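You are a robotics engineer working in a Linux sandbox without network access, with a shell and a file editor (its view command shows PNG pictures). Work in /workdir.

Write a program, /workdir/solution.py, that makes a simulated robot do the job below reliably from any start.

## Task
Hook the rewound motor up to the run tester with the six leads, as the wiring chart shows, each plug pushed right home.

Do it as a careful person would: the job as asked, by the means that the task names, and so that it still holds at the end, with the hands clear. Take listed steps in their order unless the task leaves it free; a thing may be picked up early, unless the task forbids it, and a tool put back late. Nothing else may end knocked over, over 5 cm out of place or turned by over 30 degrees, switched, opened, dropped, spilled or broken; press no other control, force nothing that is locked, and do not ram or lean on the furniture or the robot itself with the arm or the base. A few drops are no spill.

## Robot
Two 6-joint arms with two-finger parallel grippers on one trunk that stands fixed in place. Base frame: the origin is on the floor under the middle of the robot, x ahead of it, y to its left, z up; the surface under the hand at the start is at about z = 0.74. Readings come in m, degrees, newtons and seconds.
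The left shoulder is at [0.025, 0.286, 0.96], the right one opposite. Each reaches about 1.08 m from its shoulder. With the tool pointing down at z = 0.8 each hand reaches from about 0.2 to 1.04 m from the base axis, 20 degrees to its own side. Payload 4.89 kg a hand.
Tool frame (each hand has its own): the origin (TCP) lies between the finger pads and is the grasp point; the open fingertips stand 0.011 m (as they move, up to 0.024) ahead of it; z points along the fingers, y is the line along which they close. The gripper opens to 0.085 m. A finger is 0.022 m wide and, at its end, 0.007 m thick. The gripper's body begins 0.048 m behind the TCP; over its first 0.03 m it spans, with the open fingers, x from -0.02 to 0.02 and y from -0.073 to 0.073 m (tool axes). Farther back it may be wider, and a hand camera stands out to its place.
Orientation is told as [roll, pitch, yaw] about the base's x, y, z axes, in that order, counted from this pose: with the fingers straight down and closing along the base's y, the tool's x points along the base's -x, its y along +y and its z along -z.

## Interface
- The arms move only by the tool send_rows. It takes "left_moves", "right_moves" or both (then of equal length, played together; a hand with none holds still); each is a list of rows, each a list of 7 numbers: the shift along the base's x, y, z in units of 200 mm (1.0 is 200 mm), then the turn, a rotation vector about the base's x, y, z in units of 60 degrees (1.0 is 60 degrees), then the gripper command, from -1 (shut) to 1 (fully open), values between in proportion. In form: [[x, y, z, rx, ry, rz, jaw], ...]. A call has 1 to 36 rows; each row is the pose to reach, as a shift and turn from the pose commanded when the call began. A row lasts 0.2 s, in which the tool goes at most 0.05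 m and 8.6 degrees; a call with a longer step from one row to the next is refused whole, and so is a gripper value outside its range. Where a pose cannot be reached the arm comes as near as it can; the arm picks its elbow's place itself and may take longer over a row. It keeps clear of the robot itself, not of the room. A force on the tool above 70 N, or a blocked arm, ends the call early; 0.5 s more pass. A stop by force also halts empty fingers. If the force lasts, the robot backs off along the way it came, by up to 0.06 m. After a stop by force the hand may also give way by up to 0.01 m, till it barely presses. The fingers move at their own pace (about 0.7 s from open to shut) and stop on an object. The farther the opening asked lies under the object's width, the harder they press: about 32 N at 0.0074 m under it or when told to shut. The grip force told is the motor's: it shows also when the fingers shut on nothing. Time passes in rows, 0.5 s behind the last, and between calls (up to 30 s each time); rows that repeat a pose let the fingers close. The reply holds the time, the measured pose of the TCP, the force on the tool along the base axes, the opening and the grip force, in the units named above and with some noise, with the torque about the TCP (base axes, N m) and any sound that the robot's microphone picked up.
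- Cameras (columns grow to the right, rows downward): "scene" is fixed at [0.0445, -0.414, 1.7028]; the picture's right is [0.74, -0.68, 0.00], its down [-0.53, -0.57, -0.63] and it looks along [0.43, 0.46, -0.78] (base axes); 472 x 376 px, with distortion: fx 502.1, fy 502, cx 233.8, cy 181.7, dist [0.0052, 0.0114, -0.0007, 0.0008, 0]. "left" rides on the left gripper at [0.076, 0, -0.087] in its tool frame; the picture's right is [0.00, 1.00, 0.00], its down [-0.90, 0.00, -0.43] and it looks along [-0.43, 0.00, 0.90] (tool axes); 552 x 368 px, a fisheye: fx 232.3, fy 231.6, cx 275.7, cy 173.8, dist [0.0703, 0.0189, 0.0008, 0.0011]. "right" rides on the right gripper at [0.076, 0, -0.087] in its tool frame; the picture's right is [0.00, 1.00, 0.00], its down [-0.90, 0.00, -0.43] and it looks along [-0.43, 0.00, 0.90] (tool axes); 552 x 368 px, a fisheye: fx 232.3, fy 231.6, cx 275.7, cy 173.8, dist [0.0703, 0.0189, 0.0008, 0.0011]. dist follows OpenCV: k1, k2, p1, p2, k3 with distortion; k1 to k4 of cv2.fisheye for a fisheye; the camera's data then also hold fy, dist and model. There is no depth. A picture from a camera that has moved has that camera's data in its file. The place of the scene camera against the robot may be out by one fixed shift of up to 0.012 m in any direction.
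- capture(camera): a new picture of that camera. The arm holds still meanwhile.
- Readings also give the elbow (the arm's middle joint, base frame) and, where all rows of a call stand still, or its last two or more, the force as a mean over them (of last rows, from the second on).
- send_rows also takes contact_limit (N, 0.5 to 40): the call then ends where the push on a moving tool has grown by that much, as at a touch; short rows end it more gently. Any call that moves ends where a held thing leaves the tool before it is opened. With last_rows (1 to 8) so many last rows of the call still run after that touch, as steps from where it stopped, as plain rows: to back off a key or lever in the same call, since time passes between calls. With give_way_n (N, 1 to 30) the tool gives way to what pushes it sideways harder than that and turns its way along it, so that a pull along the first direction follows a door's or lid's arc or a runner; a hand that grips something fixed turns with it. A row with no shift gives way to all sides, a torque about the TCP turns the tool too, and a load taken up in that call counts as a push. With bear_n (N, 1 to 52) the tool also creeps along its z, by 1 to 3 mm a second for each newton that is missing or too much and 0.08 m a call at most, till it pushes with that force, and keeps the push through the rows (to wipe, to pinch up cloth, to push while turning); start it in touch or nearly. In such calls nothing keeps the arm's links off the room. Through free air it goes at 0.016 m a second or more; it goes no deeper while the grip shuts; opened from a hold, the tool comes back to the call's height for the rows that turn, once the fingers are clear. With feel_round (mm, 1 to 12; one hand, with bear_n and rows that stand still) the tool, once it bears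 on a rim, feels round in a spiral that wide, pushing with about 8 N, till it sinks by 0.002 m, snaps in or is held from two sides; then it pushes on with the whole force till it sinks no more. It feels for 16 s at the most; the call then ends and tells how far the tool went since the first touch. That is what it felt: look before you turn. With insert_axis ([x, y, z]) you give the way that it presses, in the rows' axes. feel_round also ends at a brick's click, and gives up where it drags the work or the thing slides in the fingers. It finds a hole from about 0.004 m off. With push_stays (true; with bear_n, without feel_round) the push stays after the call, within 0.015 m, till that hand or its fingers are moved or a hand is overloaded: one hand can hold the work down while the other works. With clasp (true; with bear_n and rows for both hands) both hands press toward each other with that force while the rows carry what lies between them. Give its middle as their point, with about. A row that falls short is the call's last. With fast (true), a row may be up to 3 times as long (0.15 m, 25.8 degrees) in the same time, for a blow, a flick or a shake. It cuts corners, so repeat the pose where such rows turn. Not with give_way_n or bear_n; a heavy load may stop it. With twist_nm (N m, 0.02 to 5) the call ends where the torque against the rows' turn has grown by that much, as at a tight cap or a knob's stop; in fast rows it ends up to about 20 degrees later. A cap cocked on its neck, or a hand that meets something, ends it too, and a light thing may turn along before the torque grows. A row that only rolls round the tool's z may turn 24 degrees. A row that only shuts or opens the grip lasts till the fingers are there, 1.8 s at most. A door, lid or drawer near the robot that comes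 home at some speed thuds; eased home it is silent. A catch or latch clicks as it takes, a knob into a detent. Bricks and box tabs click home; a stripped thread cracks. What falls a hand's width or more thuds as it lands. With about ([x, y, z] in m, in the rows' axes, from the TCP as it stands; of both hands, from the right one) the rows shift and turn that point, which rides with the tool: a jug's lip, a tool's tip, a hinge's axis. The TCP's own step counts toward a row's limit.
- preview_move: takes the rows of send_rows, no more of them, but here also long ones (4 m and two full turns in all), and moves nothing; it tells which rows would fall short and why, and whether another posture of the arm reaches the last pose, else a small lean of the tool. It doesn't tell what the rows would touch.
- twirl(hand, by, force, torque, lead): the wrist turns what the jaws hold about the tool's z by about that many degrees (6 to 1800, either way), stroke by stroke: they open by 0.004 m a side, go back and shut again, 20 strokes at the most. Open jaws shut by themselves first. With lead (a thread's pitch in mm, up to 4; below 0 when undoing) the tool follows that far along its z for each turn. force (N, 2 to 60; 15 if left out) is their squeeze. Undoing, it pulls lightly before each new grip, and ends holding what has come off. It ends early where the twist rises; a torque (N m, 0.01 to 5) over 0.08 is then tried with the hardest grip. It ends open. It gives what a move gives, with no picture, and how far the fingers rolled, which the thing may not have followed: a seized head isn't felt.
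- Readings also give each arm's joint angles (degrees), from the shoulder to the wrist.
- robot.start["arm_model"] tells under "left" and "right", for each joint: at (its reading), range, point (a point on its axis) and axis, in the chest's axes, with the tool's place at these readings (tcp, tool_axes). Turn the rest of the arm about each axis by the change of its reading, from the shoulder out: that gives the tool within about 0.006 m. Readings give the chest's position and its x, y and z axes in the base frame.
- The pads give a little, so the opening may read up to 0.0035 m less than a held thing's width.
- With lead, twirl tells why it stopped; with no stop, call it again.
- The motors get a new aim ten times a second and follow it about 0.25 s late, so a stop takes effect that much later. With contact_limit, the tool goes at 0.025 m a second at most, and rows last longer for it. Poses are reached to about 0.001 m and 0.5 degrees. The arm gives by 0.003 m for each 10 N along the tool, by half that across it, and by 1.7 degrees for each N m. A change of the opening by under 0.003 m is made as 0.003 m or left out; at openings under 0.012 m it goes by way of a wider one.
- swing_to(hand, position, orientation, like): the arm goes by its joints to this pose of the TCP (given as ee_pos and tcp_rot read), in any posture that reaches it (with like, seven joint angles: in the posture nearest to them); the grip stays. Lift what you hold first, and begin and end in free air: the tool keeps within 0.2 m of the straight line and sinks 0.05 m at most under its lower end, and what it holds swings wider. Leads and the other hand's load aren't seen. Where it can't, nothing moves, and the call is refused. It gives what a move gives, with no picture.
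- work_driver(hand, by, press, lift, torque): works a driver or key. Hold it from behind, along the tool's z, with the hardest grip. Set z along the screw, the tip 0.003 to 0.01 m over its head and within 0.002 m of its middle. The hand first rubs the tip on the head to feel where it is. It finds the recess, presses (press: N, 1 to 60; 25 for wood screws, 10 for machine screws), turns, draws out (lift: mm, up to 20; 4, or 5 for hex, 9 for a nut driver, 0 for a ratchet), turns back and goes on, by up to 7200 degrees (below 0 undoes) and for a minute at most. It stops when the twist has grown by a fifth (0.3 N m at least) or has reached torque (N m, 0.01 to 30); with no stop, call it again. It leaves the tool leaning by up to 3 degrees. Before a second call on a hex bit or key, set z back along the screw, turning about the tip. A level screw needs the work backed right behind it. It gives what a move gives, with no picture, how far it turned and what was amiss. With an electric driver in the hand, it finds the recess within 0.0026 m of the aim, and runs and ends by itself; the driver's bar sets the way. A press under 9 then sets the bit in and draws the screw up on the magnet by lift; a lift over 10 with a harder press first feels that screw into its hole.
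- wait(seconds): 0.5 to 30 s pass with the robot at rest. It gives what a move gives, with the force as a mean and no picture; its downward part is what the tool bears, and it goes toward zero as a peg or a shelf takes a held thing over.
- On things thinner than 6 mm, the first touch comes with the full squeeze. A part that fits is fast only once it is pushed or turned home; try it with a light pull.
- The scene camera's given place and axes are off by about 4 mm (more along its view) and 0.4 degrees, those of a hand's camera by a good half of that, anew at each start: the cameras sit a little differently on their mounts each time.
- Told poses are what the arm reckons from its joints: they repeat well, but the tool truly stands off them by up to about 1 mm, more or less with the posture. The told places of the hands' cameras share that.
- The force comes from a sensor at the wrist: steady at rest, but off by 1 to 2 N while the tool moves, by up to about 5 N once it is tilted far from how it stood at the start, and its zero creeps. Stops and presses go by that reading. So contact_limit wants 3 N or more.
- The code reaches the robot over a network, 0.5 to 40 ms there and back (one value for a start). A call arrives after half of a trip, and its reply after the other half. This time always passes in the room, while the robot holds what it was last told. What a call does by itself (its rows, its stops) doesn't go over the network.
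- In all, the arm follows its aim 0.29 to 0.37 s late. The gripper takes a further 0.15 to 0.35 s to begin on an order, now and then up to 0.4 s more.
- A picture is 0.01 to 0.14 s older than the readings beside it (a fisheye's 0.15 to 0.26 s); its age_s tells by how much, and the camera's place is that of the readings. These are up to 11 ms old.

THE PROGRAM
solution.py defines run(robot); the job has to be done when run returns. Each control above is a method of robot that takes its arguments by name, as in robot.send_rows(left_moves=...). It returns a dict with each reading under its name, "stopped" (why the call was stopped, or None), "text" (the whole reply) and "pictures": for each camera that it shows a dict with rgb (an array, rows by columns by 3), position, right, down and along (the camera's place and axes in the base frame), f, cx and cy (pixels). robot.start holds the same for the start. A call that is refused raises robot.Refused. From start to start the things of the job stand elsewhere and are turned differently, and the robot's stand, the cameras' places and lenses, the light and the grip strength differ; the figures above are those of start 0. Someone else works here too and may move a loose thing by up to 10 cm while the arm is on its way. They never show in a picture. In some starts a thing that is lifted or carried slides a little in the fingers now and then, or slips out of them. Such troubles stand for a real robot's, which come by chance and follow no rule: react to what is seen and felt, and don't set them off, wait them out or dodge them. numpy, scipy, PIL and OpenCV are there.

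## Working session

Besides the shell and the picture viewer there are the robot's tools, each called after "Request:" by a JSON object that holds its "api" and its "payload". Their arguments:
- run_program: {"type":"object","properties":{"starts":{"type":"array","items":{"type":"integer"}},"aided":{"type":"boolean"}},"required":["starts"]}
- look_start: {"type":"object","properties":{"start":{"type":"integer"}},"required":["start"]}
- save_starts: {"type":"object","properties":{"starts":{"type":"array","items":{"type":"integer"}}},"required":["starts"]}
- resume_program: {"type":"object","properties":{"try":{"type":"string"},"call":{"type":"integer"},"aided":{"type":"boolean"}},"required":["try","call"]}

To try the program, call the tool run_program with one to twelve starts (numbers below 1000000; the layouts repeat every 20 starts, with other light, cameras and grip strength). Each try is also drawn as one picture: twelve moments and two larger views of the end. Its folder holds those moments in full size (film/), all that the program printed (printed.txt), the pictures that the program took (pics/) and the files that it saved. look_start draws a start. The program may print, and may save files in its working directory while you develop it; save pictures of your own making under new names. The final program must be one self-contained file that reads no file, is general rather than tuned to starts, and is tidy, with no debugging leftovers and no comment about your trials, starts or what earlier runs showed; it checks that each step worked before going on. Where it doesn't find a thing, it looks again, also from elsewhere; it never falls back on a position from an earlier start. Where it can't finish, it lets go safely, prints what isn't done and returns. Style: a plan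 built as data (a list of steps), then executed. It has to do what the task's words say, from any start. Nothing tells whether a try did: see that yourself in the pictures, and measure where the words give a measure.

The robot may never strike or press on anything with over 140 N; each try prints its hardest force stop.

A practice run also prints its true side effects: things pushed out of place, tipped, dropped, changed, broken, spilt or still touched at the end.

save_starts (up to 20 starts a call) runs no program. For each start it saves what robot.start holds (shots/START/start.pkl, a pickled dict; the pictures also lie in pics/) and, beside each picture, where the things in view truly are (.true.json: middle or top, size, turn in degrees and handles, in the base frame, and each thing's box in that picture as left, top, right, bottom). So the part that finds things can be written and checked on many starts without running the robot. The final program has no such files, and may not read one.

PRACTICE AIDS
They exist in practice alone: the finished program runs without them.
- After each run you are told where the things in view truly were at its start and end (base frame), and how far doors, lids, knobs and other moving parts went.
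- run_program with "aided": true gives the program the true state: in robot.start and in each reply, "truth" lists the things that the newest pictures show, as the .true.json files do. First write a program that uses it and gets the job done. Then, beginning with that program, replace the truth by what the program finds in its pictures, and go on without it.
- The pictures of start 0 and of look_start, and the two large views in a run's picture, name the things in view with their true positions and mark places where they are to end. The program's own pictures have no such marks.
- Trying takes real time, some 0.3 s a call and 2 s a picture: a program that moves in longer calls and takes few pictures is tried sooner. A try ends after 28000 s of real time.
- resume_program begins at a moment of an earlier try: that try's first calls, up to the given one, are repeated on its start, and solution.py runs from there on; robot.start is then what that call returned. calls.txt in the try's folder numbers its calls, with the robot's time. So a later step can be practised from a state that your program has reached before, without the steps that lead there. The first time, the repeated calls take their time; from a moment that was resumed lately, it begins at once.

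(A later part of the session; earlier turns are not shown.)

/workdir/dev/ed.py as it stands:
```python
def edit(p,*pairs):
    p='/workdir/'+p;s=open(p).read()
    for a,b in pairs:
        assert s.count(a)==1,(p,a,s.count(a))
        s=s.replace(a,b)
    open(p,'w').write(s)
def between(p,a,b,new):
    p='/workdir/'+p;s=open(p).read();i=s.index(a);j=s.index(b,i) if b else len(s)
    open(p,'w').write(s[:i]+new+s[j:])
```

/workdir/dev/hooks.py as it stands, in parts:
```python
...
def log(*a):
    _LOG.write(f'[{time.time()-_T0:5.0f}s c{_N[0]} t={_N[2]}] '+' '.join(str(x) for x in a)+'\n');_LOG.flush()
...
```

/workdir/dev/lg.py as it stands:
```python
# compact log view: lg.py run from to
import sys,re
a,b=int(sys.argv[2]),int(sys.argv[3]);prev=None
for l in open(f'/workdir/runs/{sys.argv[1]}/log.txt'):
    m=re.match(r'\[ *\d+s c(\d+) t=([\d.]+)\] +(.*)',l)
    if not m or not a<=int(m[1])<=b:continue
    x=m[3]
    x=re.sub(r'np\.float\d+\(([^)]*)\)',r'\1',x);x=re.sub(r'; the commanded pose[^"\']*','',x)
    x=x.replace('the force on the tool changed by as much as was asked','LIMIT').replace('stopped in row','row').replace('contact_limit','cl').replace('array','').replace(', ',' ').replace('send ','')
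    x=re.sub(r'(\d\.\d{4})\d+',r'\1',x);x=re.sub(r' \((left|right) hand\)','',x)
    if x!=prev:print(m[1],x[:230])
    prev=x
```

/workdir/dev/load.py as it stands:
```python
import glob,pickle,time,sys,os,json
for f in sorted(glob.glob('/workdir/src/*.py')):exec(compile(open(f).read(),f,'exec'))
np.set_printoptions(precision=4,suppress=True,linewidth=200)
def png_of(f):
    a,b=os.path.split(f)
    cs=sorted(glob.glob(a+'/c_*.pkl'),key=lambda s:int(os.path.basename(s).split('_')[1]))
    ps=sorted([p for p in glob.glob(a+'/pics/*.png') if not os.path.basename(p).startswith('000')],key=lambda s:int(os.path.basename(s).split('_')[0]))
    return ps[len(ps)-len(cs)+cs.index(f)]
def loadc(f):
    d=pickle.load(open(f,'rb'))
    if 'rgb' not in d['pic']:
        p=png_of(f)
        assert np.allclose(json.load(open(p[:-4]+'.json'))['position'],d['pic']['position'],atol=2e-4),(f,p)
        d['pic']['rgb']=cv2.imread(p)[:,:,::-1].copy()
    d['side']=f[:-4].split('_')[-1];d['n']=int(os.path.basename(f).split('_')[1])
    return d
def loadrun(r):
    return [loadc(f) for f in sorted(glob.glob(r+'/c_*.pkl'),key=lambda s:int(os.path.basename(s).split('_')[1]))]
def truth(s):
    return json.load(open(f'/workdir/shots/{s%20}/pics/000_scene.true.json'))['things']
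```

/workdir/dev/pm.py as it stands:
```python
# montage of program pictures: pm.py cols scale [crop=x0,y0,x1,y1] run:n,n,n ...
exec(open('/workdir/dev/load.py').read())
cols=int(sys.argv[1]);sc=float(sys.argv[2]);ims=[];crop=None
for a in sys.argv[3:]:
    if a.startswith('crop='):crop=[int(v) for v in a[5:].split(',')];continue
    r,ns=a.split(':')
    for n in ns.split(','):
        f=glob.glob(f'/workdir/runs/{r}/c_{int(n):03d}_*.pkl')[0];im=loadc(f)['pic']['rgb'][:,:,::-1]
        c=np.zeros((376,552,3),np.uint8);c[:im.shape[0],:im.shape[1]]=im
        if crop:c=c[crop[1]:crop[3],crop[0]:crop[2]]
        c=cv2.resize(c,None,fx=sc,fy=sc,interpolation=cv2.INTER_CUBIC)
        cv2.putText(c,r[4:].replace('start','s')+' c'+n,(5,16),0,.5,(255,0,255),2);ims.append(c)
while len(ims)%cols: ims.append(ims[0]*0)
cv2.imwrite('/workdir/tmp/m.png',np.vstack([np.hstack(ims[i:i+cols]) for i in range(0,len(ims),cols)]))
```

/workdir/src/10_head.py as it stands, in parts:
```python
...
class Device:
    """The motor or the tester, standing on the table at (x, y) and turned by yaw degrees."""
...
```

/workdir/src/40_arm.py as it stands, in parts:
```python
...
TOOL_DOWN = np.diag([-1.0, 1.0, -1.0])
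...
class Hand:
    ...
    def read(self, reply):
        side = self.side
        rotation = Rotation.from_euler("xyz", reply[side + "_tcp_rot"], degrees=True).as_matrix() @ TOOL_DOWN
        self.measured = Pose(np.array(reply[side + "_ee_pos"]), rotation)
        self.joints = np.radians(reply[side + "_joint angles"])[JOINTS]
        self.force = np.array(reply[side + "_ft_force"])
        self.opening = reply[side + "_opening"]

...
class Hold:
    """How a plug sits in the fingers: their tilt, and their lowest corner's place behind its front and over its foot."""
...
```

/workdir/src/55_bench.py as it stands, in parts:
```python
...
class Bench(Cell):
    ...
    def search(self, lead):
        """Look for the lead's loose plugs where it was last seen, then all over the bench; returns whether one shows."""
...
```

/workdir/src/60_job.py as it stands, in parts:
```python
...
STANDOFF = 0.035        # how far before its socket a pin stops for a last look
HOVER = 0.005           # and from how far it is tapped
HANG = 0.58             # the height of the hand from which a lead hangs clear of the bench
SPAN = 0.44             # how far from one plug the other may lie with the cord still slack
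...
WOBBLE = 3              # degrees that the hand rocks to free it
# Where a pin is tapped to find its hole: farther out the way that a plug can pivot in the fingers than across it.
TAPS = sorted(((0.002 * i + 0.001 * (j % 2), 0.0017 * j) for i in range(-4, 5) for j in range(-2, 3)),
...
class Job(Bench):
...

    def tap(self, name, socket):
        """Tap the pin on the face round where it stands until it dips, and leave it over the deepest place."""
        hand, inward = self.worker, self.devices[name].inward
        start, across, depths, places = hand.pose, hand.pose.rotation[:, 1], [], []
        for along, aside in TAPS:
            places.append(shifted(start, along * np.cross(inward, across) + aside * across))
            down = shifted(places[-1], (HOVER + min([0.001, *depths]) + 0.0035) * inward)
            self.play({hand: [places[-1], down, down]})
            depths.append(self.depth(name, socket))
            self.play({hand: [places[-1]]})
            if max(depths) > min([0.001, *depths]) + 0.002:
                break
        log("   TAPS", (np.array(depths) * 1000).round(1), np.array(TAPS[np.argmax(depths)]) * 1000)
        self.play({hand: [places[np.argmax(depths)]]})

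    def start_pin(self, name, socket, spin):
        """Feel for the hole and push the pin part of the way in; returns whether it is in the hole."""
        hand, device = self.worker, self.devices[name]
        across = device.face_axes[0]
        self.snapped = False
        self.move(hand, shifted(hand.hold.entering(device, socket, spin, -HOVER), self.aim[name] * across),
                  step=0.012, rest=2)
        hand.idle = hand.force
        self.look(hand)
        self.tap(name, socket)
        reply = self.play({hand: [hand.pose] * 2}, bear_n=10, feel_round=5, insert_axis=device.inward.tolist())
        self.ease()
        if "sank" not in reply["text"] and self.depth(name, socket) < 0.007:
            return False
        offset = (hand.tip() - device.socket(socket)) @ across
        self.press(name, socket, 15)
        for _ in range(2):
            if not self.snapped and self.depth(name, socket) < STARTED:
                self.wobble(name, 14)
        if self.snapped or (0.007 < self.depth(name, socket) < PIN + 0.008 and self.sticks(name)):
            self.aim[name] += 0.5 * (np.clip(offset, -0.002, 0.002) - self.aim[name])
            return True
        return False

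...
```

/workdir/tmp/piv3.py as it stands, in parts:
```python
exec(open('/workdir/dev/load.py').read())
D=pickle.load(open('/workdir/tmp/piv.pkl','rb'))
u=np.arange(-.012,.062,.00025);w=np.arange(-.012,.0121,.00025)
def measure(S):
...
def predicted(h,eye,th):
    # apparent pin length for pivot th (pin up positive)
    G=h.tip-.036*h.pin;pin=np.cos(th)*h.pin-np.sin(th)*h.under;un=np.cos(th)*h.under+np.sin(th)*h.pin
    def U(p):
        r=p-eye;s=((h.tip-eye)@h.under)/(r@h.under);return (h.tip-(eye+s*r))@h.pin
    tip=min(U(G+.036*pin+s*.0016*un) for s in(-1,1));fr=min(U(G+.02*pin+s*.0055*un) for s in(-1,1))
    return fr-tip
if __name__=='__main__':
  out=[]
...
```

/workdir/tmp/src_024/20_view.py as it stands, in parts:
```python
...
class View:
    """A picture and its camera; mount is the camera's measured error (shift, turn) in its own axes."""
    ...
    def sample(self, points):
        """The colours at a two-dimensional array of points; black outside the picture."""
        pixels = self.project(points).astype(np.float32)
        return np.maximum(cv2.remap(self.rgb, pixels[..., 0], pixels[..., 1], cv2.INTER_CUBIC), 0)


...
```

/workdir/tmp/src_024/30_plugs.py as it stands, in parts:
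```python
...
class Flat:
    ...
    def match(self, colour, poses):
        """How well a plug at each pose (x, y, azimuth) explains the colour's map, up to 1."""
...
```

View /workdir/tmp/m.png

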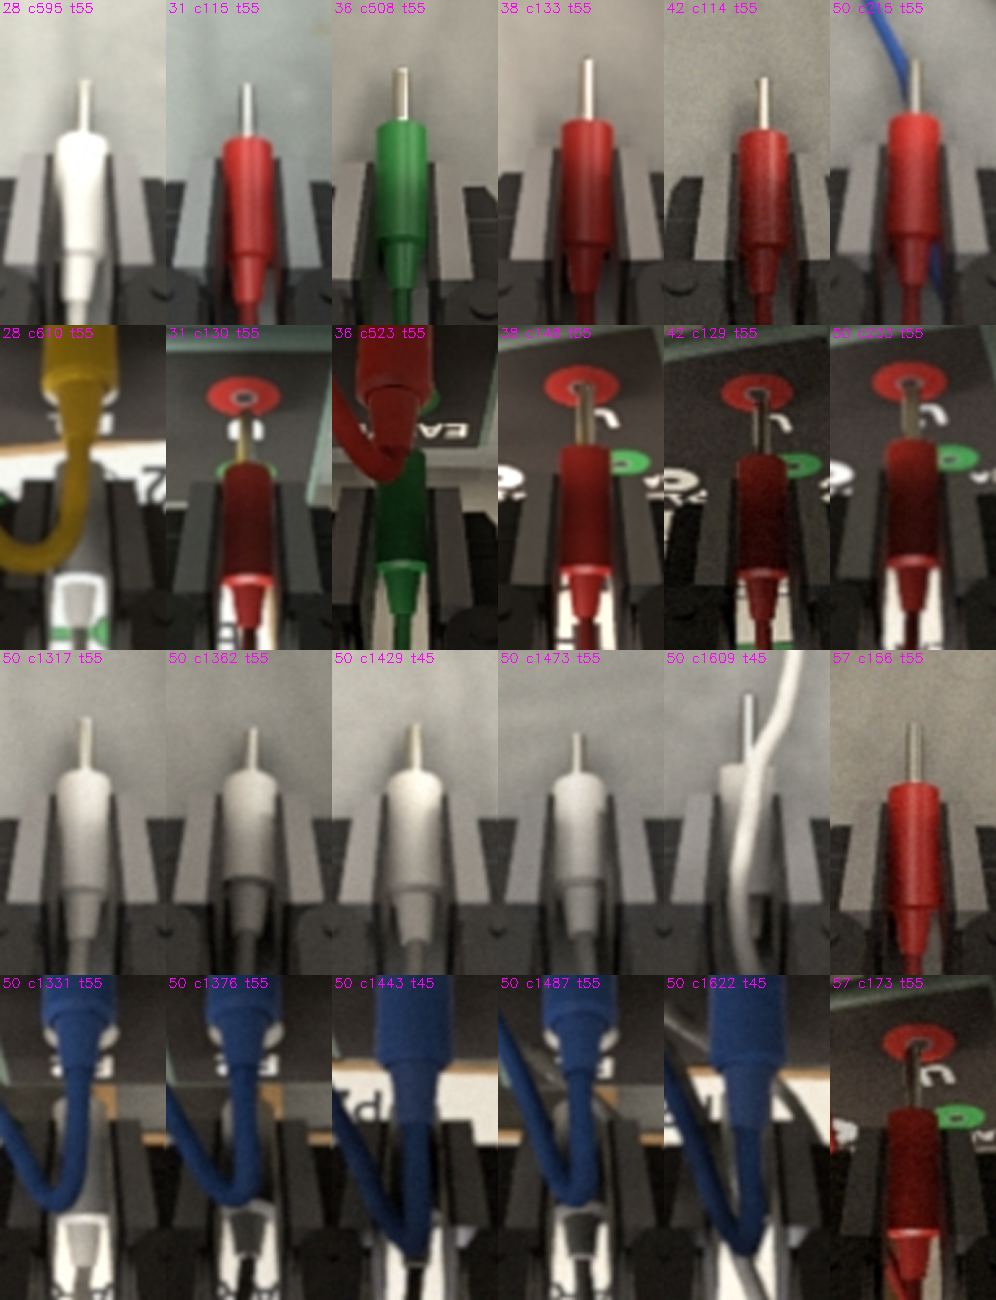

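```bash
cd /workdir && cat > tmp/piv4.py <<'EOF'
exec(open('/workdir/dev/load.py').read())
rows=pickle.load(open('/workdir/tmp/miss.pkl','rb'))
u=np.arange(-.012,.062,.00025);w=np.arange(-.012,.0121,.00025)
out=[]
for r in rows:
    d=loadc(f"{r['run']}/c_{r['pick']:03d}_right.pkl");st=d['state'];last=d['last']
    v=View(d['pic'],st['mounts']['right']);h=Hold(int(r['g'][0]),.02)
    R=Rotation.from_euler('xyz',last['right_tcp_rot'],degrees=True).as_matrix()@TOOL_DOWN;P=np.array(last['right_ee_pos'])
    pts=h.tip-u[:,None,None]*h.pin+w[None,:,None]*np.array([0,1,0.])
    r['S']=v.sample(P+pts@R.T).astype(np.float16);r['eye']=(v.position-P)@R
    e=loadc(f"{r['run']}/c_{r['hover']:03d}_right.pkl");last=e['last']
    r['Rh']=Rotation.from_euler('xyz',last['right_tcp_rot'],degrees=True).as_matrix()@TOOL_DOWN
    r['dev']=Device(r['name'].split()[0],*e['state']['devices'][r['name'].split()[0]]).axes
pickle.dump(rows,open('/workdir/tmp/miss2.pkl','wb'))
EOF
python tmp/piv4.py; cat > tmp/piv5.py <<'EOF'
src=open('/workdir/tmp/piv3.py').read().split("if __name__")[0].replace("D=pickle.load(open('/workdir/tmp/piv.pkl','rb'))","");exec(src)
rows=pickle.load(open('/workdir/tmp/miss2.pkl','rb'));X=[]
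for r in rows:
    h=Hold(int(r['g'][0]),.02);f,t,cf,ct=measure(r['S'].astype(np.float32))
    ths=np.radians(np.arange(-30,41));Ls=[predicted(h,r['eye'],a) for a in ths];k=int(np.argmax(Ls))+1
    th=np.interp(f-t,Ls[:k],np.degrees(ths[:k]))
    un=(r['dev']@np.array(r['tip'][:3]))@(r['Rh']@h.under) if r['tip'] and r['ok'] else np.nan
    X.append(('motor' in r['name'],h.tilt,r['ok'],f*1000,t*1000,th,un,cf,ct,int(r['g'][2]),'white' in r['name']))
X=np.array(X,float);np.save('/workdir/tmp/X.npy',X)
import matplotlib;matplotlib.use('Agg');import matplotlib.pyplot as P
fig,A=P.subplots(2,3,figsize=(14,8))
for m,a in zip((1,0),A):
    x=X[X[:,0]==m];y=np.where(x[:,2]>0,x[:,6],8)
    c=np.where(x[:,10]>0,'gray','b')
    a[0].scatter(x[:,5],y,c=c,s=12);a[0].set_title('theta vs found under');a[1].scatter(x[:,4],y,c=c,s=12);a[1].set_title('tip');a[2].scatter(x[:,9]+np.random.randn(len(x)),x[:,5],c=np.where(x[:,2]>0,'b','r'),s=12);a[2].set_title('skew vs theta')
P.savefig('/workdir/tmp/m.png',dpi=80)
EOF
python tmp/piv5.py
```

```text
Traceback (most recent call last):
  File "/workdir/tmp/piv5.py", line 10, in <module>
    import matplotlib;matplotlib.use('Agg');import matplotlib.pyplot as P
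    ^^^^^^^^^^^^^^^^^
ModuleNotFoundError: No module named 'matplotlib'
```

View /workdir/tmp/m.png

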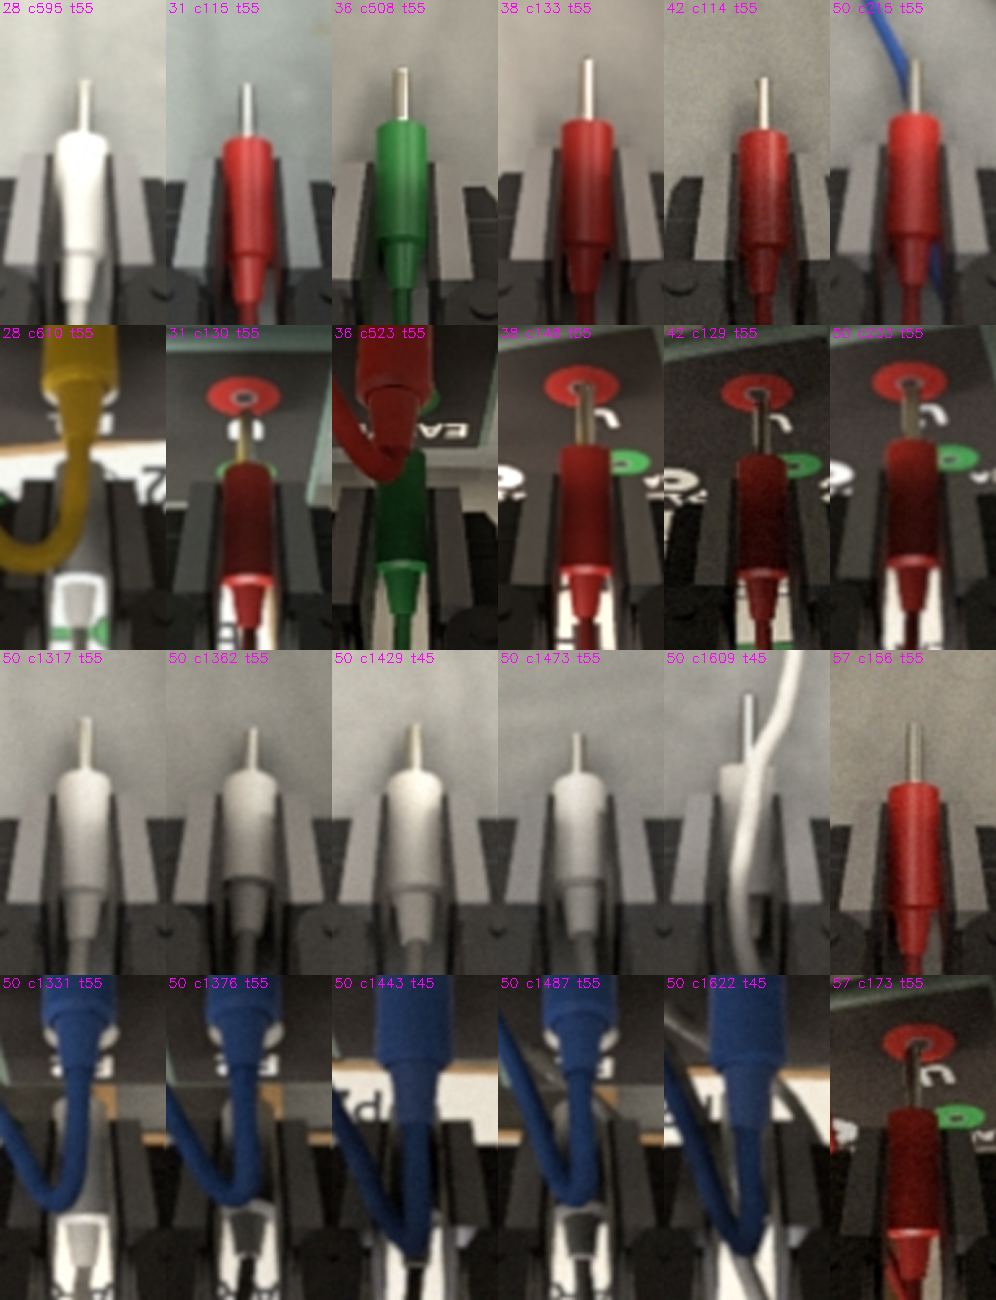

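```bash
cd /workdir && cat > tmp/pl6.py <<'EOF'
import numpy as np,cv2
X=np.load('/workdir/tmp/X.npy')
def sc(x,y,c,xr,yr,title):
    im=np.full((330,400,3),255,np.uint8);f=lambda a,b:(int(30+360*(a-xr[0])/(xr[1]-xr[0])),int(305-285*(b-yr[0])/(yr[1]-yr[0])))
    for a in np.linspace(*xr,7):cv2.line(im,f(a,yr[0]),f(a,yr[1]),(225,)*3);cv2.putText(im,'%g'%round(a,1),(f(a,0)[0]-8,322),0,.35,(0,0,0))
    for b in np.linspace(*yr,8):cv2.line(im,f(xr[0],b),f(xr[1],b),(225,)*3);cv2.putText(im,'%g'%round(b,1),(2,f(0,b)[1]),0,.35,(0,0,0))
    for a,b,k in zip(x,y,c):
        if np.isfinite(b):cv2.circle(im,f(a,b),2,k,-1)
    cv2.putText(im,title,(40,13),0,.45,(0,0,0));return im
R=[]
for m in (1,0):
    x=X[X[:,0]==m];y=np.where(x[:,2]>0,x[:,6],7);c=[(150,150,150) if w else (255,0,0) for w in x[:,10]]
    R.append(np.hstack([sc(x[:,5],y,c,(-25,35),(-6,8),'theta vs found under (7=miss)'),sc(x[:,4],y,c,(-7,5),(-6,8),'tip'),sc(x[:,9]+np.random.randn(len(x)),x[:,5],[(255,0,0) if o else (0,0,255) for o in x[:,2]],(-45,45),(-30,40),'skew vs theta')]))
cv2.imwrite('/workdir/tmp/m.png',np.vstack(R))
EOF
python tmp/pl6.py
```

```text
(no output)
```

View /workdir/tmp/m.png

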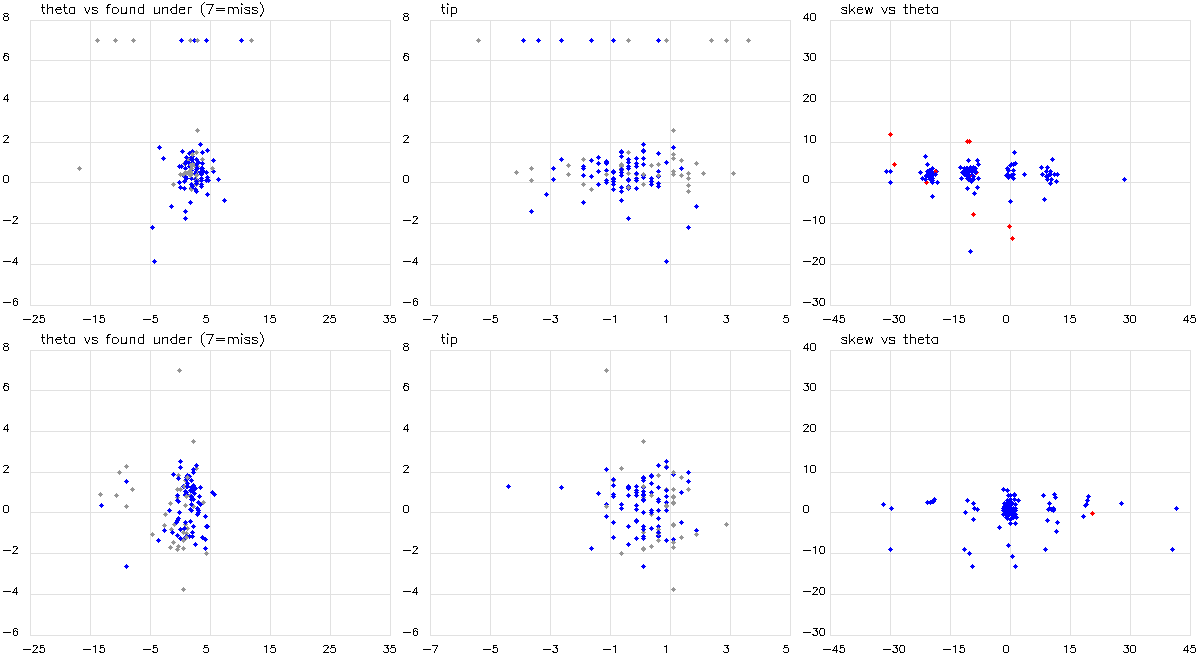

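```bash
cd /workdir && python - <<'EOF'
exec(open('/workdir/dev/ed.py').read())
s=open('src/60_job.py').read()
a=s.index("# Where a pin is tapped");b=s.index("GIVE = ")
s=s[:a]+s[b:]
a=s.index("    def tap(self");b=s.index("    def start_pin(")
s=s[:a]+s[b:]
s=s.replace("        self.tap(name, socket)\n","").replace("HOVER = 0.005           # and from how far it is tapped\n","HOVER = 0.005           # and from how far it feels for the hole\n")
open('src/60_job.py','w').write(s)
EOF
python dev/lg.py 028_start50 2172 2204 | cut -c1-260
```

```text
2172 R3 p=[0.5914 -0.1525 1.0756] r=[0.1 22.3 -4.1] F=[-1.0 -0.7 -0.9] o=0.0117  
2173 R3 p=[0.6148 -0.0908 1.0701] r=[-0.1 -1.6 -4.2] F=[-0.1 -0.7 -0.6] o=0.0117  
2174 R3 p=[0.6378 -0.0291 1.0643] r=[0.0 -25.5 -4.2] F=[0.5 -0.9 -0.2] o=0.0117  
2175 R3 p=[0.6716 0.0274 1.051] r=[0.1 -44.9 -4.2] F=[0.9 -0.6 0.0] o=0.0117  
2176 R3 p=[0.7483 0.0651 1.0072] r=[0.2 -44.9 -4.2] F=[0.4 -0.8 0.0] o=0.0117  
2177 R3 p=[0.7568 0.1193 0.971] r=[0.0 -44.9 -4.2] F=[0.9 -0.6 -0.1] o=0.0117  
2178 R1 p=[0.7569 0.119 0.9713] r=[0.0 -44.9 -4.3] F=[1.0 -0.5 0.2] o=0.0117  
2179 R5 p=[0.7577 0.1183 0.9408] r=[0.0 -44.9 -4.2] F=[1.1 -0.6 0.4] o=0.0117  
2180 cap right
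2181 R2 p=[0.7566 0.1187 0.9256] r=[-0.3 -46.6 -4.3] F=[0.3 -1.1 1.7] o=0.0117 {'bear_n': 10 'feel_round': 5} ['the right tool went since the first touch: [-0.0007 0.0004 -0.0096]' 'row 2: it sank and bears again or is held from two si
2181 tip [  0.7  -0.4 -10.2] 1.3
2182 R1 p=[0.7563 0.1186 0.9255] r=[-0.2 -46.9 -4.5] F=[0.1 -1.0 6.9] o=0.0117  
2182 tip [  0.7  -0.5 -10.2] 6.5
2183 R1 p=[0.7561 0.1186 0.9252] r=[-0.1 -47.3 -4.6] F=[0.5 -1.0 11.5] o=0.0117  
2183 tip [  0.8  -0.5 -10.3] 11.1
2184 R1 p=[0.7563 0.1186 0.9247] r=[0.0 -47.4 -4.7] F=[-1.2 -1.0 14.4] o=0.0117  
2184 tip [  1.1  -0.4 -10.8] 14.0
2185 R1 p=[0.7563 0.1185 0.9247] r=[0.1 -47.4 -4.7] F=[0.7 -0.2 1.0] o=0.0117  
2186 R2 p=[0.7563 0.1184 0.9262] r=[0.0 -47.1 -4.7] F=[-0.4 -0.8 -4.6] o=0.0117  
2186 pull 5.0
2187 R1 p=[0.7564 0.1185 0.9268] r=[0.1 -47.3 -4.7] F=[1.2 -0.7 2.7] o=0.0117  
2188 R1 p=[0.7562 0.1184 0.9261] r=[0.1 -47.3 -4.8] F=[0.3 -0.5 0.8] o=0.0185  
2189 R4 p=[0.7672 0.1176 0.9523] r=[0.1 -47.2 -4.8] F=[0.4 -0.1 -2.3] o=0.0185  
2190 R1 p=[0.7673 0.1176 0.9525] r=[0.2 -47.3 -4.8] F=[1.3 -0.6 0.4] o=0.0064  
2190 tip [ 1.8 -0.3 -9. ] 0.0
2191 R1 p=[0.7671 0.1176 0.9525] r=[0.3 -47.5 -4.9] F=[1.2 -0.6 4.9] o=0.0064  
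2191 tip [ 1.9 -0.3 -9. ] 4.5
2192 R1 p=[0.767 0.1178 0.9516] r=[0.2 -47.6 -4.9] F=[0.9 -1.0 9.6] o=0.0064  
2192 tip [ 1.9 -0.2 -9.9] 9.2
2193 R1 p=[0.7664 0.1177 0.9508] r=[0.2 -47.7 -5.0] F=[0.7 -1.2 14.0] o=0.0064  
2193 tip [  1.4  -0.3 -10.6] 13.6
2194 R1 p=[0.7663 0.1179 0.9503] r=[0.3 -48.0 -5.1] F=[1.0 -1.5 18.0] o=0.0064  
2194 tip [  1.6  -0.1 -11.1] 17.6
2195 R1 p=[0.7662 0.1178 0.9498] r=[0.5 -48.2 -5.2] F=[-1.3 -1.8 23.3] o=0.0064  
2195 tip [  1.8  -0.  -11.5] 22.9
2196 R1 p=[0.7636 0.1189 0.9475] r=[-0.3 -48.2 -4.8] F=[-5.9 5.0 -0.1] o=0.0136  ['row 1: the force on the tool passed its limit at 165 N (the readings are from after the stop)']
2196 tip [ -0.9   0.2 -13.8] -0.5
2197 R1 p=[0.7636 0.1188 0.9474] r=[0.3 -48.2 -5.0] F=[-6.1 4.0 3.1] o=0.0136  
2197 tip [ -0.9   0.6 -13.9] 2.7
2198 R1 p=[0.7632 0.119 0.9468] r=[0.6 -48.6 -5.2] F=[-5.3 5.7 7.6] o=0.0136  
2198 tip [ -0.8   1.  -14.5] 7.2
2199 R1 p=[0.7633 0.119 0.9459] r=[0.8 -48.9 -5.4] F=[-4.7 5.9 11.7] o=0.0136  
2199 tip [ -0.3   1.2 -15.3] 11.3
2200 R1 p=[0.7629 0.1191 0.9453] r=[1.0 -49.2 -5.5] F=[-4.9 5.3 16.1] o=0.0136  
2200 tip [ -0.4   1.4 -15.8] 15.7
2201 R1 p=[0.7627 0.1191 0.9448] r=[1.2 -49.5 -5.7] F=[-5.6 4.7 20.5] o=0.0136  
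2201 tip [ -0.2   1.5 -16.3] 20.1
2202 R1 p=[0.7629 0.1192 0.9444] r=[1.2 -49.6 -5.8] F=[-9.1 2.1 24.2] o=0.0136  
2202 tip [  0.1   1.6 -16.6] 23.8
2203 R1 p=[0.7629 0.1191 0.9443] r=[1.4 -49.8 -5.9] F=[-7.5 4.5 25.9] o=0.0141  
2203 tip [  0.4   1.7 -16.7] 25.5
2204 R1 p=[0.7633 0.119 0.9465] r=[1.6 -49.7 -5.8] F=[-5.7 3.5 1.6] o=0.0132  
```

```bash
cd /workdir && cat > tmp/tl.py <<'EOF'
import re,glob,numpy as np
out=[]
for f in sorted(glob.glob('/workdir/runs/02[348]_*/log.txt')):
    L=[(int(m[1]),m[2]) for l in open(f) if (m:=re.match(r'\[ *\d+s c(\d+) t=[\d.]+\] +(.*)',l))];cur=None
    for i,(c,x) in enumerate(L):
        if '=====' in x:name=' '.join(x.split()[1:])[5:];cur=None
        if x.startswith('grasp'):g=re.search(r'tilt (\d+)',x)[1]
        if 'feel_round' in x:cur=dict(r=f.split('/')[3],c=c,n=name,t=g,o=[],F=[],d=[],snap=None,wob=0);out.append(cur)
        if cur is None or cur['snap']:continue
        m=re.search(r'R\d+ p.* o=([\d.]+)',x)
        if m:o=float(m[1])*1000
        if x.startswith('tip') and o<9:
            v=[float(a) for a in re.findall(r'-?\d+\.?\d*',x)];cur['o'].append(o);cur['F'].append(v[3]);cur['d'].append(abs(v[0 if 'tester' in name else 2]))
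        if 'WOBBLE' in x and o<9:cur['wob']+=1
        if 'heard: snap' in x:cur['snap']=(c,'R13' in x)
A=[c for c in out if c['o']]
for dev in('motor','tester'):
    B=[c for c in A if dev in c['n']]
    print(dev,len(B),'opening',np.percentile([c['o'][0] for c in B],[0,5,25,50,75,95,100]),'Fmax',np.percentile([max(c['F']) for c in B],[0,25,50,75,90,95,100]),'wob',np.bincount([c['wob'] for c in B]))
    for c in B:
        if c['o'][0]>6 or max(c['o'])-c['o'][0]>.5 or max(c['F'])>30:print('  ',c['r'],c['c'],c['n'],c['t'],c['o'][0],max(c['o']),'F',max(c['F']),'d',c['d'][0],c['d'][-1],c['wob'],c['snap'])
EOF
python tmp/tl.py; grep -l "passed its limit" runs/0*/log.txt; grep -h "passed its limit" runs/02*/log.txt | cut -c1-220
```

```text
motor 95 opening [4.  5.9 6.4 6.7 6.9 7.2 7.6] Fmax [ 8.7  13.5  16.7  20.5  25.46 26.25 35.6 ] wob [83 12]
   023_start21 126 motor red 55 6.5 6.5 F 20.5 d 10.5 11.3 0 (140, False)
   023_start21 223 motor yellow 55 6.7 6.7 F 19.9 d 10.3 11.1 0 (239, False)
   023_start21 430 motor green 55 6.7 6.7 F 15.7 d 11.0 11.5 0 (443, False)
   023_start23 149 motor red 55 6.4 6.4 F 11.4 d 10.5 10.4 0 (163, False)
   023_start23 259 motor yellow 55 6.4 6.4 F 16.7 d 10.4 11.2 0 (273, False)
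   023_start23 368 motor blue 55 6.4 6.4 F 13.9 d 10.0 12.0 0 (381, False)
   023_start23 480 motor green 55 6.4 6.4 F 15.5 d 10.4 11.3 0 (493, False)
   023_start23 598 motor first white 55 7.6 7.6 F 11.6 d 13.3 13.4 0 (611, False)
   023_start23 729 motor second white 55 7.3 7.3 F 8.8 d 12.7 13.9 0 (741, False)
   023_start25 129 motor red 55 7.1000000000000005 7.1000000000000005 F 13.1 d 13.4 13.5 0 (141, False)
   023_start25 328 motor blue 55 7.1000000000000005 7.1000000000000005 F 13.1 d 13.0 14.1 0 (340, False)
   023_start25 493 motor green 55 7.1000000000000005 7.1000000000000005 F 11.9 d 12.4 12.4 0 (505, False)
   023_start25 654 motor first white 55 7.1000000000000005 7.1000000000000005 F 20.7 d 11.9 12.2 0 (667, False)
   023_start26 151 motor red 55 6.7 6.7 F 14.5 d 12.2 13.1 0 (164, False)
   023_start26 269 motor yellow 55 7.2 7.2 F 8.7 d 8.9 15.5 0 (284, False)
   023_start26 383 motor blue 55 6.7 6.7 F 30.4 d 10.6 12.5 1 (405, False)
   023_start26 503 motor green 55 7.2 7.2 F 15.6 d 11.3 12.5 0 (519, False)
   023_start26 618 motor first white 55 6.7 6.7 F 17.4 d 13.5 16.1 0 (638, False)
   023_start26 783 motor second white 55 6.7 7.2 F 21.0 d 11.0 12.9 0 (797, False)
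   024_start27 551 motor first white 55 6.2 6.2 F 13.0 d 7.6 10.7 0 (566, False)
   024_start27 684 motor second white 55 6.2 6.2 F 17.2 d 9.1 9.5 0 (701, False)
   024_start28 335 motor blue 55 6.5 6.5 F 16.6 d 8.7 10.1 0 (350, False)
   024_start28 492 motor green 55 6.5 6.5 F 20.5 d 10.6 11.2 0 (509, False)
   024_start28 659 motor first white 55 6.8 6.8 F 11.0 d 12.4 13.2 0 (672, False)
   024_start28 795 motor second white 55 7.1000000000000005 7.1000000000000005 F 28.2 d 11.5 13.4 1 (822, False)
   024_start31 180 motor red 55 6.5 6.5 F 14.0 d 8.5 14.6 0 (196, False)
   024_start31 298 motor yellow 55 7.3 7.3 F 18.0 d 10.7 13.3 0 (313, False)
   024_start31 540 motor green 55 6.5 6.5 F 11.7 d 9.1 10.6 0 (554, False)
   024_start31 653 motor first white 55 6.8 6.8 F 11.5 d 12.7 13.2 0 (667, False)
   024_start32 333 motor blue 55 6.8 6.8 F 21.7 d 10.7 11.3 0 (348, False)
   024_start32 532 motor first white 55 7.2 7.2 F 11.0 d 13.1 13.1 0 (545, False)
   024_start32 691 motor second white 55 6.4 6.8 F 26.1 d 10.5 13.0 1 (716, False)
   024_start35 136 motor red 55 6.8 6.8 F 18.1 d 9.3 11.5 0 (151, False)
   024_start35 248 motor yellow 55 6.5 6.5 F 11.8 d 11.3 11.6 0 (262, False)
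   024_start35 363 motor blue 55 6.8 6.8 F 14.7 d 9.9 10.7 0 (377, False)
   024_start35 531 motor green 55 6.8 6.8 F 20.5 d 11.2 12.6 0 (545, False)
   024_start35 645 motor first white 55 7.1000000000000005 7.1000000000000005 F 18.3 d 12.2 14.0 0 (661, False)
   024_start35 778 motor second white 55 7.1000000000000005 7.1000000000000005 F 18.0 d 9.5 12.0 0 (792, False)
   024_start36 138 motor red 55 6.5 6.5 F 20.0 d 10.5 11.8 0 (152, False)
   024_start36 243 motor yellow 55 6.5 6.5 F 20.3 d 8.4 11.1 0 (257, False)
   024_start36 340 motor blue 55 6.5 6.5 F 15.6 d 8.5 9.8 0 (354, False)
   024_start36 621 motor first white 55 6.8 6.8 F 16.3 d 10.3 10.4 0 (637, False)
   024_start36 753 motor second white 55 6.5 6.5 F 23.9 d 9.9 10.2 0 (771, False)
   024_start38 407 motor blue 55 6.3 6.3 F 15.0 d 7.6 9.9 0 (420, False)
   024_start38 518 motor green 55 6.6 6.6 F 12.2 d 11.7 13.6 0 (532, False)
   024_start38 766 motor second white 55 6.6 6.6 F 16.2 d 8.8 11.7 0 (781, False)
   024_start42 174 motor red 55 6.6 6.6 F 14.8 d 8.9 11.1 0 (187, False)
   024_start42 388 motor blue 55 6.2 6.2 F 10.6 d 11.6 12.6 0 (402, False)
   024_start42 1181 motor second white 55 6.2 6.6 F 24.9 d 9.9 12.2 1 (1204, False)
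   028_start44 254 motor yellow 55 7.2 7.2 F 23.4 d 10.2 13.2 0 (269, False)
   028_start44 370 motor blue 55 6.3 6.3 F 19.6 d 10.5 11.9 0 (384, False)
   028_start44 543 motor green 55 7.2 7.2 F 13.3 d 13.1 13.8 0 (557, False)
   028_start44 667 motor first white 55 6.8999999999999995 6.8999999999999995 F 17.4 d 11.3 12.2 0 (684, False)
   028_start50 284 motor red 45 6.8 6.8 F 15.2 d 8.2 14.5 0 (299, False)
   028_start50 877 motor blue 55 6.4 6.4 F 15.9 d 10.0 10.3 0 (893, False)
   028_start50 1097 motor green 55 6.4 6.4 F 20.0 d 10.2 10.8 0 (1116, False)
   028_start50 2181 motor second white 45 6.4 6.4 F 22.9 d 9.0 11.5 0 None
   028_start50 2261 motor second white 55 6.8 6.8 F 19.6 d 11.4 12.6 0 (2276, False)
   028_start54 360 motor blue 55 6.8 6.8 F 18.0 d 11.5 11.7 0 (375, False)
   028_start54 558 motor green 55 7.2 7.2 F 13.6 d 10.6 12.3 0 (571, False)
   028_start54 677 motor first white 55 6.8 6.8 F 11.2 d 10.8 11.4 0 (691, False)
   028_start54 788 motor second white 55 6.4 7.2 F 25.7 d 7.6 14.4 1 (814, False)
   028_start57 251 motor red 55 6.8 6.8 F 14.2 d 9.6 11.8 0 (267, False)
   028_start57 363 motor yellow 55 6.8 6.8 F 17.3 d 11.0 11.7 0 (376, False)
   028_start57 473 motor blue 55 7.1000000000000005 7.1000000000000005 F 35.6 d 9.3 12.6 1 (496, True)
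   028_start57 655 motor green 55 7.1000000000000005 7.1000000000000005 F 14.9 d 11.9 12.4 0 (669, False)
   028_start57 772 motor first white 55 6.8 6.8 F 11.1 d 10.4 10.5 0 (783, False)
   028_start57 908 motor second white 55 7.1000000000000005 7.1000000000000005 F 25.6 d 11.8 14.7 1 (930, False)
   028_start59 243 motor yellow 55 6.5 6.5 F 13.4 d 11.0 13.6 0 (256, False)
   028_start59 350 motor blue 55 6.5 6.5 F 12.4 d 10.0 10.2 0 (362, False)
   028_start59 474 motor green 55 6.8 6.8 F 20.1 d 10.2 11.7 0 (488, False)
   028_start59 619 motor first white 55 6.8 6.8 F 26.6 d 9.2 13.1 1 (643, False)
   028_start59 771 motor second white 55 6.1000000000000005 6.1000000000000005 F 25.5 d 7.1 14.0 1 (796, False)
   028_start60 142 motor red 55 6.8 6.8 F 14.3 d 9.4 10.6 0 (155, False)
   028_start60 297 motor yellow 55 7.1000000000000005 7.1000000000000005 F 13.4 d 11.9 12.0 0 (309, False)
   028_start60 687 motor green 55 7.1000000000000005 7.1000000000000005 F 17.3 d 10.4 11.9 0 (700, False)
   028_start60 798 motor first white 55 6.8 6.8 F 17.1 d 10.6 11.4 0 (812, False)
   028_start60 945 motor second white 55 6.8 6.8 F 17.0 d 9.9 12.0 0 (958, False)
   028_start69 145 motor red 55 6.8 6.8 F 14.8 d 11.6 13.8 0 (158, False)
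   028_start69 603 motor green 55 6.5 6.5 F 25.9 d 10.1 13.4 1 (625, False)
   028_start69 755 motor first white 55 6.5 6.5 F 25.4 d 10.0 14.0 1 (777, False)
   028_start69 904 motor second white 55 6.5 6.5 F 11.5 d 10.4 10.4 0 (920, False)
   028_start73 146 motor red 55 5.6 6.8999999999999995 F 33.5 d 5.9 14.4 1 (173, False)
   028_start73 270 motor yellow 55 6.4 6.4 F 17.2 d 10.5 11.9 0 (283, False)
   028_start73 384 motor blue 55 6.8999999999999995 6.8999999999999995 F 21.4 d 9.3 11.9 0 (398, False)
   028_start73 494 motor green 55 7.1000000000000005 7.1000000000000005 F 11.2 d 15.0 15.4 0 (507, False)
   028_start73 639 motor first white 55 6.8999999999999995 6.8999999999999995 F 18.3 d 10.8 13.8 0 (653, False)
   028_start73 778 motor second white 55 6.8999999999999995 6.8999999999999995 F 13.3 d 12.3 14.7 0 (791, False)
tester 99 opening [5.2 6.  6.6 6.8 7.2 7.5 7.7] Fmax [ 5.8  16.05 18.4  25.2  27.34 29.29 36.8 ] wob [83 16]
   023_start21 279 tester blue 45 7.2 7.2 F 13.3 d 14.5 16.9 0 (290, False)
   023_start21 373 tester green 45 7.2 7.2 F 19.2 d 14.3 14.5 0 (384, False)
   023_start23 83 tester red 45 6.7 6.7 F 26.3 d 11.6 14.6 1 (101, False)
   023_start23 203 tester yellow 45 7.3 7.3 F 27.6 d 11.6 15.0 1 (220, False)
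   023_start23 314 tester blue 45 7.3 7.3 F 27.3 d 10.5 10.7 0 (329, True)
   023_start23 422 tester green 45 6.7 6.7 F 16.8 d 11.1 11.4 0 (433, False)
   023_start23 538 tester first white 45 7.3 7.3 F 13.5 d 16.9 17.2 0 (551, False)
   023_start23 679 tester second white 45 7.3 7.3 F 10.1 d 13.2 13.2 0 (689, False)
   023_start25 180 tester yellow 45 6.8 6.8 F 18.7 d 12.8 13.4 0 (191, False)
   023_start25 440 tester green 45 6.8 6.8 F 18.6 d 14.7 15.3 0 (451, False)
   023_start25 600 tester first white 55 6.5 6.5 F 25.1 d 13.0 14.0 0 (613, True)
   023_start25 707 tester second white 21 7.5 7.5 F 8.8 d 17.8 17.9 0 (718, False)
   023_start26 92 tester red 45 6.7 6.7 F 18.0 d 10.6 10.6 0 (103, False)
   023_start26 325 tester blue 45 7.2 7.2 F 27.5 d 11.5 11.6 0 (343, True)
   023_start26 444 tester green 45 7.2 7.2 F 19.4 d 11.3 12.2 0 (455, False)
   023_start26 565 tester first white 45 7.2 7.2 F 21.8 d 11.7 14.5 0 (577, False)
   023_start26 706 tester second white 45 7.2 7.2 F 14.1 d 12.8 14.8 0 (717, False)
   024_start27 88 tester red 45 7.0 7.0 F 25.8 d 10.8 12.6 0 (101, True)
   024_start27 185 tester yellow 45 6.2 6.2 F 26.5 d 10.7 13.5 1 (204, False)
   024_start27 301 tester blue 45 6.6 6.6 F 21.3 d 11.9 14.0 0 (315, False)
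   024_start27 398 tester green 45 6.2 6.2 F 9.5 d 11.9 11.9 0 (410, False)
   024_start27 501 tester first white 45 7.0 7.0 F 19.9 d 12.5 13.1 0 (512, False)
   024_start27 634 tester second white 35 6.2 6.2 F 14.5 d 10.1 11.3 0 (645, False)
   024_start28 86 tester red 45 7.1000000000000005 7.1000000000000005 F 18.7 d 11.1 12.8 0 (97, False)
   024_start28 190 tester yellow 35 6.8 6.8 F 24.6 d 8.8 10.9 0 (203, True)
   024_start28 284 tester blue 45 6.8 6.8 F 17.8 d 10.1 14.3 0 (296, False)
   024_start28 434 tester green 45 6.5 6.5 F 25.6 d 10.6 12.0 0 (447, True)
   024_start28 558 tester first white 45 6.8 6.8 F 27.2 d 10.8 13.5 0 (572, True)
   024_start28 740 tester second white 45 6.5 6.5 F 17.4 d 12.4 12.8 0 (751, False)
   024_start31 81 tester red 45 6.8 6.8 F 16.8 d 10.8 11.5 0 (92, False)
   024_start31 237 tester yellow 21 6.5 6.5 F 30.1 d 11.8 14.9 1 (255, False)
   024_start31 355 tester blue 45 6.8 6.8 F 16.4 d 12.3 12.7 0 (367, False)
   024_start31 490 tester green 45 7.3 7.3 F 11.6 d 14.2 14.1 0 (500, False)
   024_start31 600 tester first white 45 6.8 6.8 F 16.3 d 11.0 12.5 0 (611, False)
   024_start31 735 tester second white 45 7.3 7.3 F 17.3 d 13.1 13.9 0 (746, False)
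   024_start32 84 tester red 45 6.8 6.8 F 20.4 d 10.9 14.5 0 (96, False)
   024_start32 281 tester blue 45 6.8 6.8 F 9.1 d 11.7 11.8 0 (291, False)
   024_start32 481 tester first white 45 7.6 7.6 F 12.4 d 13.2 13.1 0 (491, False)
   024_start32 633 tester second white 45 6.4 6.8 F 28.1 d 12.5 15.6 1 (652, False)
   024_start35 85 tester red 45 7.5 7.5 F 16.2 d 14.0 14.4 0 (96, False)
   024_start35 190 tester yellow 45 6.5 6.8 F 25.8 d 10.8 16.0 1 (208, False)
   024_start35 305 tester blue 45 7.1000000000000005 7.1000000000000005 F 27.3 d 12.9 16.5 1 (323, False)
   024_start35 474 tester green 45 6.8 6.8 F 27.2 d 11.5 15.6 1 (490, False)
   024_start35 593 tester first white 45 7.1000000000000005 7.1000000000000005 F 17.3 d 13.3 13.8 0 (604, False)
   024_start35 730 tester second white 45 6.8 6.8 F 18.6 d 13.2 14.1 0 (741, False)
   024_start36 88 tester red 45 6.8 6.8 F 23.3 d 13.5 15.4 0 (100, False)
   024_start36 192 tester yellow 45 6.5 6.5 F 27.2 d 12.0 12.1 0 (205, True)
   024_start36 472 tester green 45 6.8 6.8 F 16.8 d 10.9 14.4 0 (486, False)
   024_start36 572 tester first white 45 6.8 6.8 F 17.9 d 15.0 16.7 0 (583, False)
   024_start36 705 tester second white 45 6.8 6.8 F 8.8 d 14.9 14.9 0 (715, False)
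   024_start38 99 tester red 45 7.3 7.3 F 18.4 d 12.6 13.8 0 (110, False)
   024_start38 353 tester blue 45 6.6 6.6 F 26.9 d 9.7 11.8 0 (367, True)
   024_start38 578 tester first white 45 7.3 7.3 F 18.6 d 12.8 15.7 0 (590, False)
   024_start38 717 tester second white 45 6.3 6.3 F 17.8 d 11.2 11.7 0 (728, False)
   024_start42 78 tester red 45 6.6 6.6 F 26.2 d 12.7 13.9 0 (91, True)
   024_start42 227 tester yellow 55 6.6 6.6 F 17.5 d 12.6 13.3 0 (238, False)
   024_start42 338 tester blue 55 7.0 7.0 F 18.4 d 13.2 17.0 0 (350, False)
   024_start42 446 tester green 55 6.6 6.6 F 7.9 d 13.8 13.8 0 (456, False)
   024_start42 1121 tester second white 35 5.8999999999999995 5.8999999999999995 F 33.2 d 12.6 17.9 1 (1140, False)
   028_start44 193 tester yellow 21 7.5 7.5 F 29.2 d 12.1 15.2 1 (211, False)
   028_start44 314 tester blue 45 6.3 6.3 F 20.3 d 12.3 15.4 0 (326, False)
   028_start44 489 tester green 55 6.3 6.3 F 13.6 d 12.2 13.7 0 (500, False)
   028_start44 604 tester first white 45 6.8999999999999995 6.8999999999999995 F 16.8 d 13.6 14.4 0 (615, False)
   028_start44 756 tester second white 45 6.8999999999999995 6.8999999999999995 F 19.0 d 14.6 14.8 0 (767, False)
   028_start50 83 tester red 45 6.8 6.8 F 25.1 d 9.9 12.1 0 (97, True)
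   028_start50 1036 tester green 45 6.8 6.8 F 24.5 d 9.7 15.7 1 (1052, False)
   028_start54 187 tester yellow 45 6.8 6.8 F 17.5 d 12.2 13.3 0 (198, False)
   028_start54 293 tester blue 35 7.6 7.6 F 35.4 d 12.5 14.2 1 (317, True)
   028_start54 496 tester green 35 7.2 7.2 F 36.6 d 10.6 14.1 1 (516, True)
   028_start54 735 tester second white 21 6.8 6.8 F 16.7 d 9.9 11.3 0 (746, False)
   028_start57 119 tester red 45 7.1000000000000005 7.1000000000000005 F 10.0 d 13.1 15.7 0 (130, False)
   028_start57 310 tester yellow 45 6.8 6.8 F 17.0 d 11.1 11.5 0 (321, False)
   028_start57 420 tester blue 45 6.8 6.8 F 15.8 d 11.8 11.9 0 (431, False)
   028_start57 605 tester green 45 7.1000000000000005 7.1000000000000005 F 9.2 d 14.7 14.8 0 (615, False)
   028_start57 717 tester first white 45 7.1000000000000005 7.1000000000000005 F 15.9 d 12.2 14.0 0 (732, False)
   028_start59 88 tester red 45 6.5 6.8 F 25.6 d 12.3 17.4 1 (104, False)
   028_start59 406 tester green 45 6.8 6.8 F 36.8 d 12.3 15.5 1 (425, False)
   028_start59 566 tester first white 45 7.2 7.2 F 16.1 d 14.8 15.1 0 (577, False)
   028_start59 715 tester second white 45 6.8 6.8 F 16.0 d 13.8 15.4 0 (726, False)
   028_start60 630 tester green 21 7.1000000000000005 7.1000000000000005 F 8.0 d 16.2 16.5 0 (641, False)
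   028_start60 740 tester first white 21 6.8 6.8 F 18.0 d 12.8 14.7 0 (751, False)
   028_start60 887 tester second white 21 7.7 7.7 F 13.7 d 14.2 17.7 0 (898, False)
   028_start69 88 tester red 45 6.8 6.8 F 14.3 d 11.1 12.8 0 (102, False)
   028_start69 199 tester yellow 45 7.2 7.2 F 17.3 d 11.6 12.6 0 (210, False)
   028_start69 304 tester blue 45 6.8 6.8 F 28.2 d 11.7 11.6 0 (319, True)
   028_start69 551 tester green 45 7.2 7.2 F 10.9 d 10.4 14.0 0 (562, False)
   028_start69 703 tester first white 45 7.2 7.2 F 17.3 d 11.8 12.7 0 (714, False)
   028_start69 851 tester second white 45 7.2 7.2 F 18.2 d 11.8 12.7 0 (862, False)
   028_start73 215 tester yellow 45 6.8999999999999995 6.8999999999999995 F 5.8 d 13.9 13.8 0 (225, False)
   028_start73 331 tester blue 45 6.8999999999999995 6.8999999999999995 F 15.7 d 12.4 12.4 0 (342, False)
   028_start73 442 tester green 45 6.8999999999999995 6.8999999999999995 F 18.1 d 14.5 14.9 0 (453, False)
   028_start73 582 tester first white 45 7.1000000000000005 7.1000000000000005 F 26.4 d 13.5 15.0 0 (596, True)
   028_start73 724 tester second white 45 6.8999999999999995 6.8999999999999995 F 18.7 d 13.8 17.0 0 (736, False)
runs/017_start39/log.txt
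runs/028_start50/log.txt
[ 5055s c2196 t=3483.0]   send R1 p=[0.7636, 0.1189, 0.9475] r=[-0.3, -48.2, -4.8] F=[-5.9, 5.0, -0.1] o=0.0136  ['stopped in row 1 (right hand): the force on the tool passed its limit at 165 N (the readings are from aft
```

```bash
cd /workdir && grep -n "cap " runs/028_start50/log.txt | awk -F'[c ]+' '{print}' | grep -E " c2(1[5-9]|2[0-9])[0-9] " | cut -c1-50; python dev/pm.py 2 1.1 028_start50:2180,$(grep "cap right" runs/028_start50/log.txt | grep -oE " c22[0-9][0-9] " | head -3 | tr -d ' c' | paste -sd,)
```

```text
2928:[ 4849s c2152 t=3425.0] cap left
2935:[ 4857s c2157 t=3434.8] cap right
2945:[ 4874s c2164 t=3443.2] cap right
2961:[ 4933s c2180 t=3461.8] cap right
3008:[ 5125s c2208 t=3495.9] cap right
3020:[ 5226s c2216 t=3510.5] cap scene
3034:[ 5275s c2229 t=3536.4] cap left
3038:[ 5278s c2232 t=3539.4] cap left
3045:[ 5285s c2237 t=3548.8] cap right
3055:[ 5293s c2244 t=3557.2] cap right
3071:[ 5355s c2260 t=3576.0] cap right
3107:[ 5503s c2282 t=3604.4] cap right
3111:[ 5507s c2285 t=3609.6] cap scene
```

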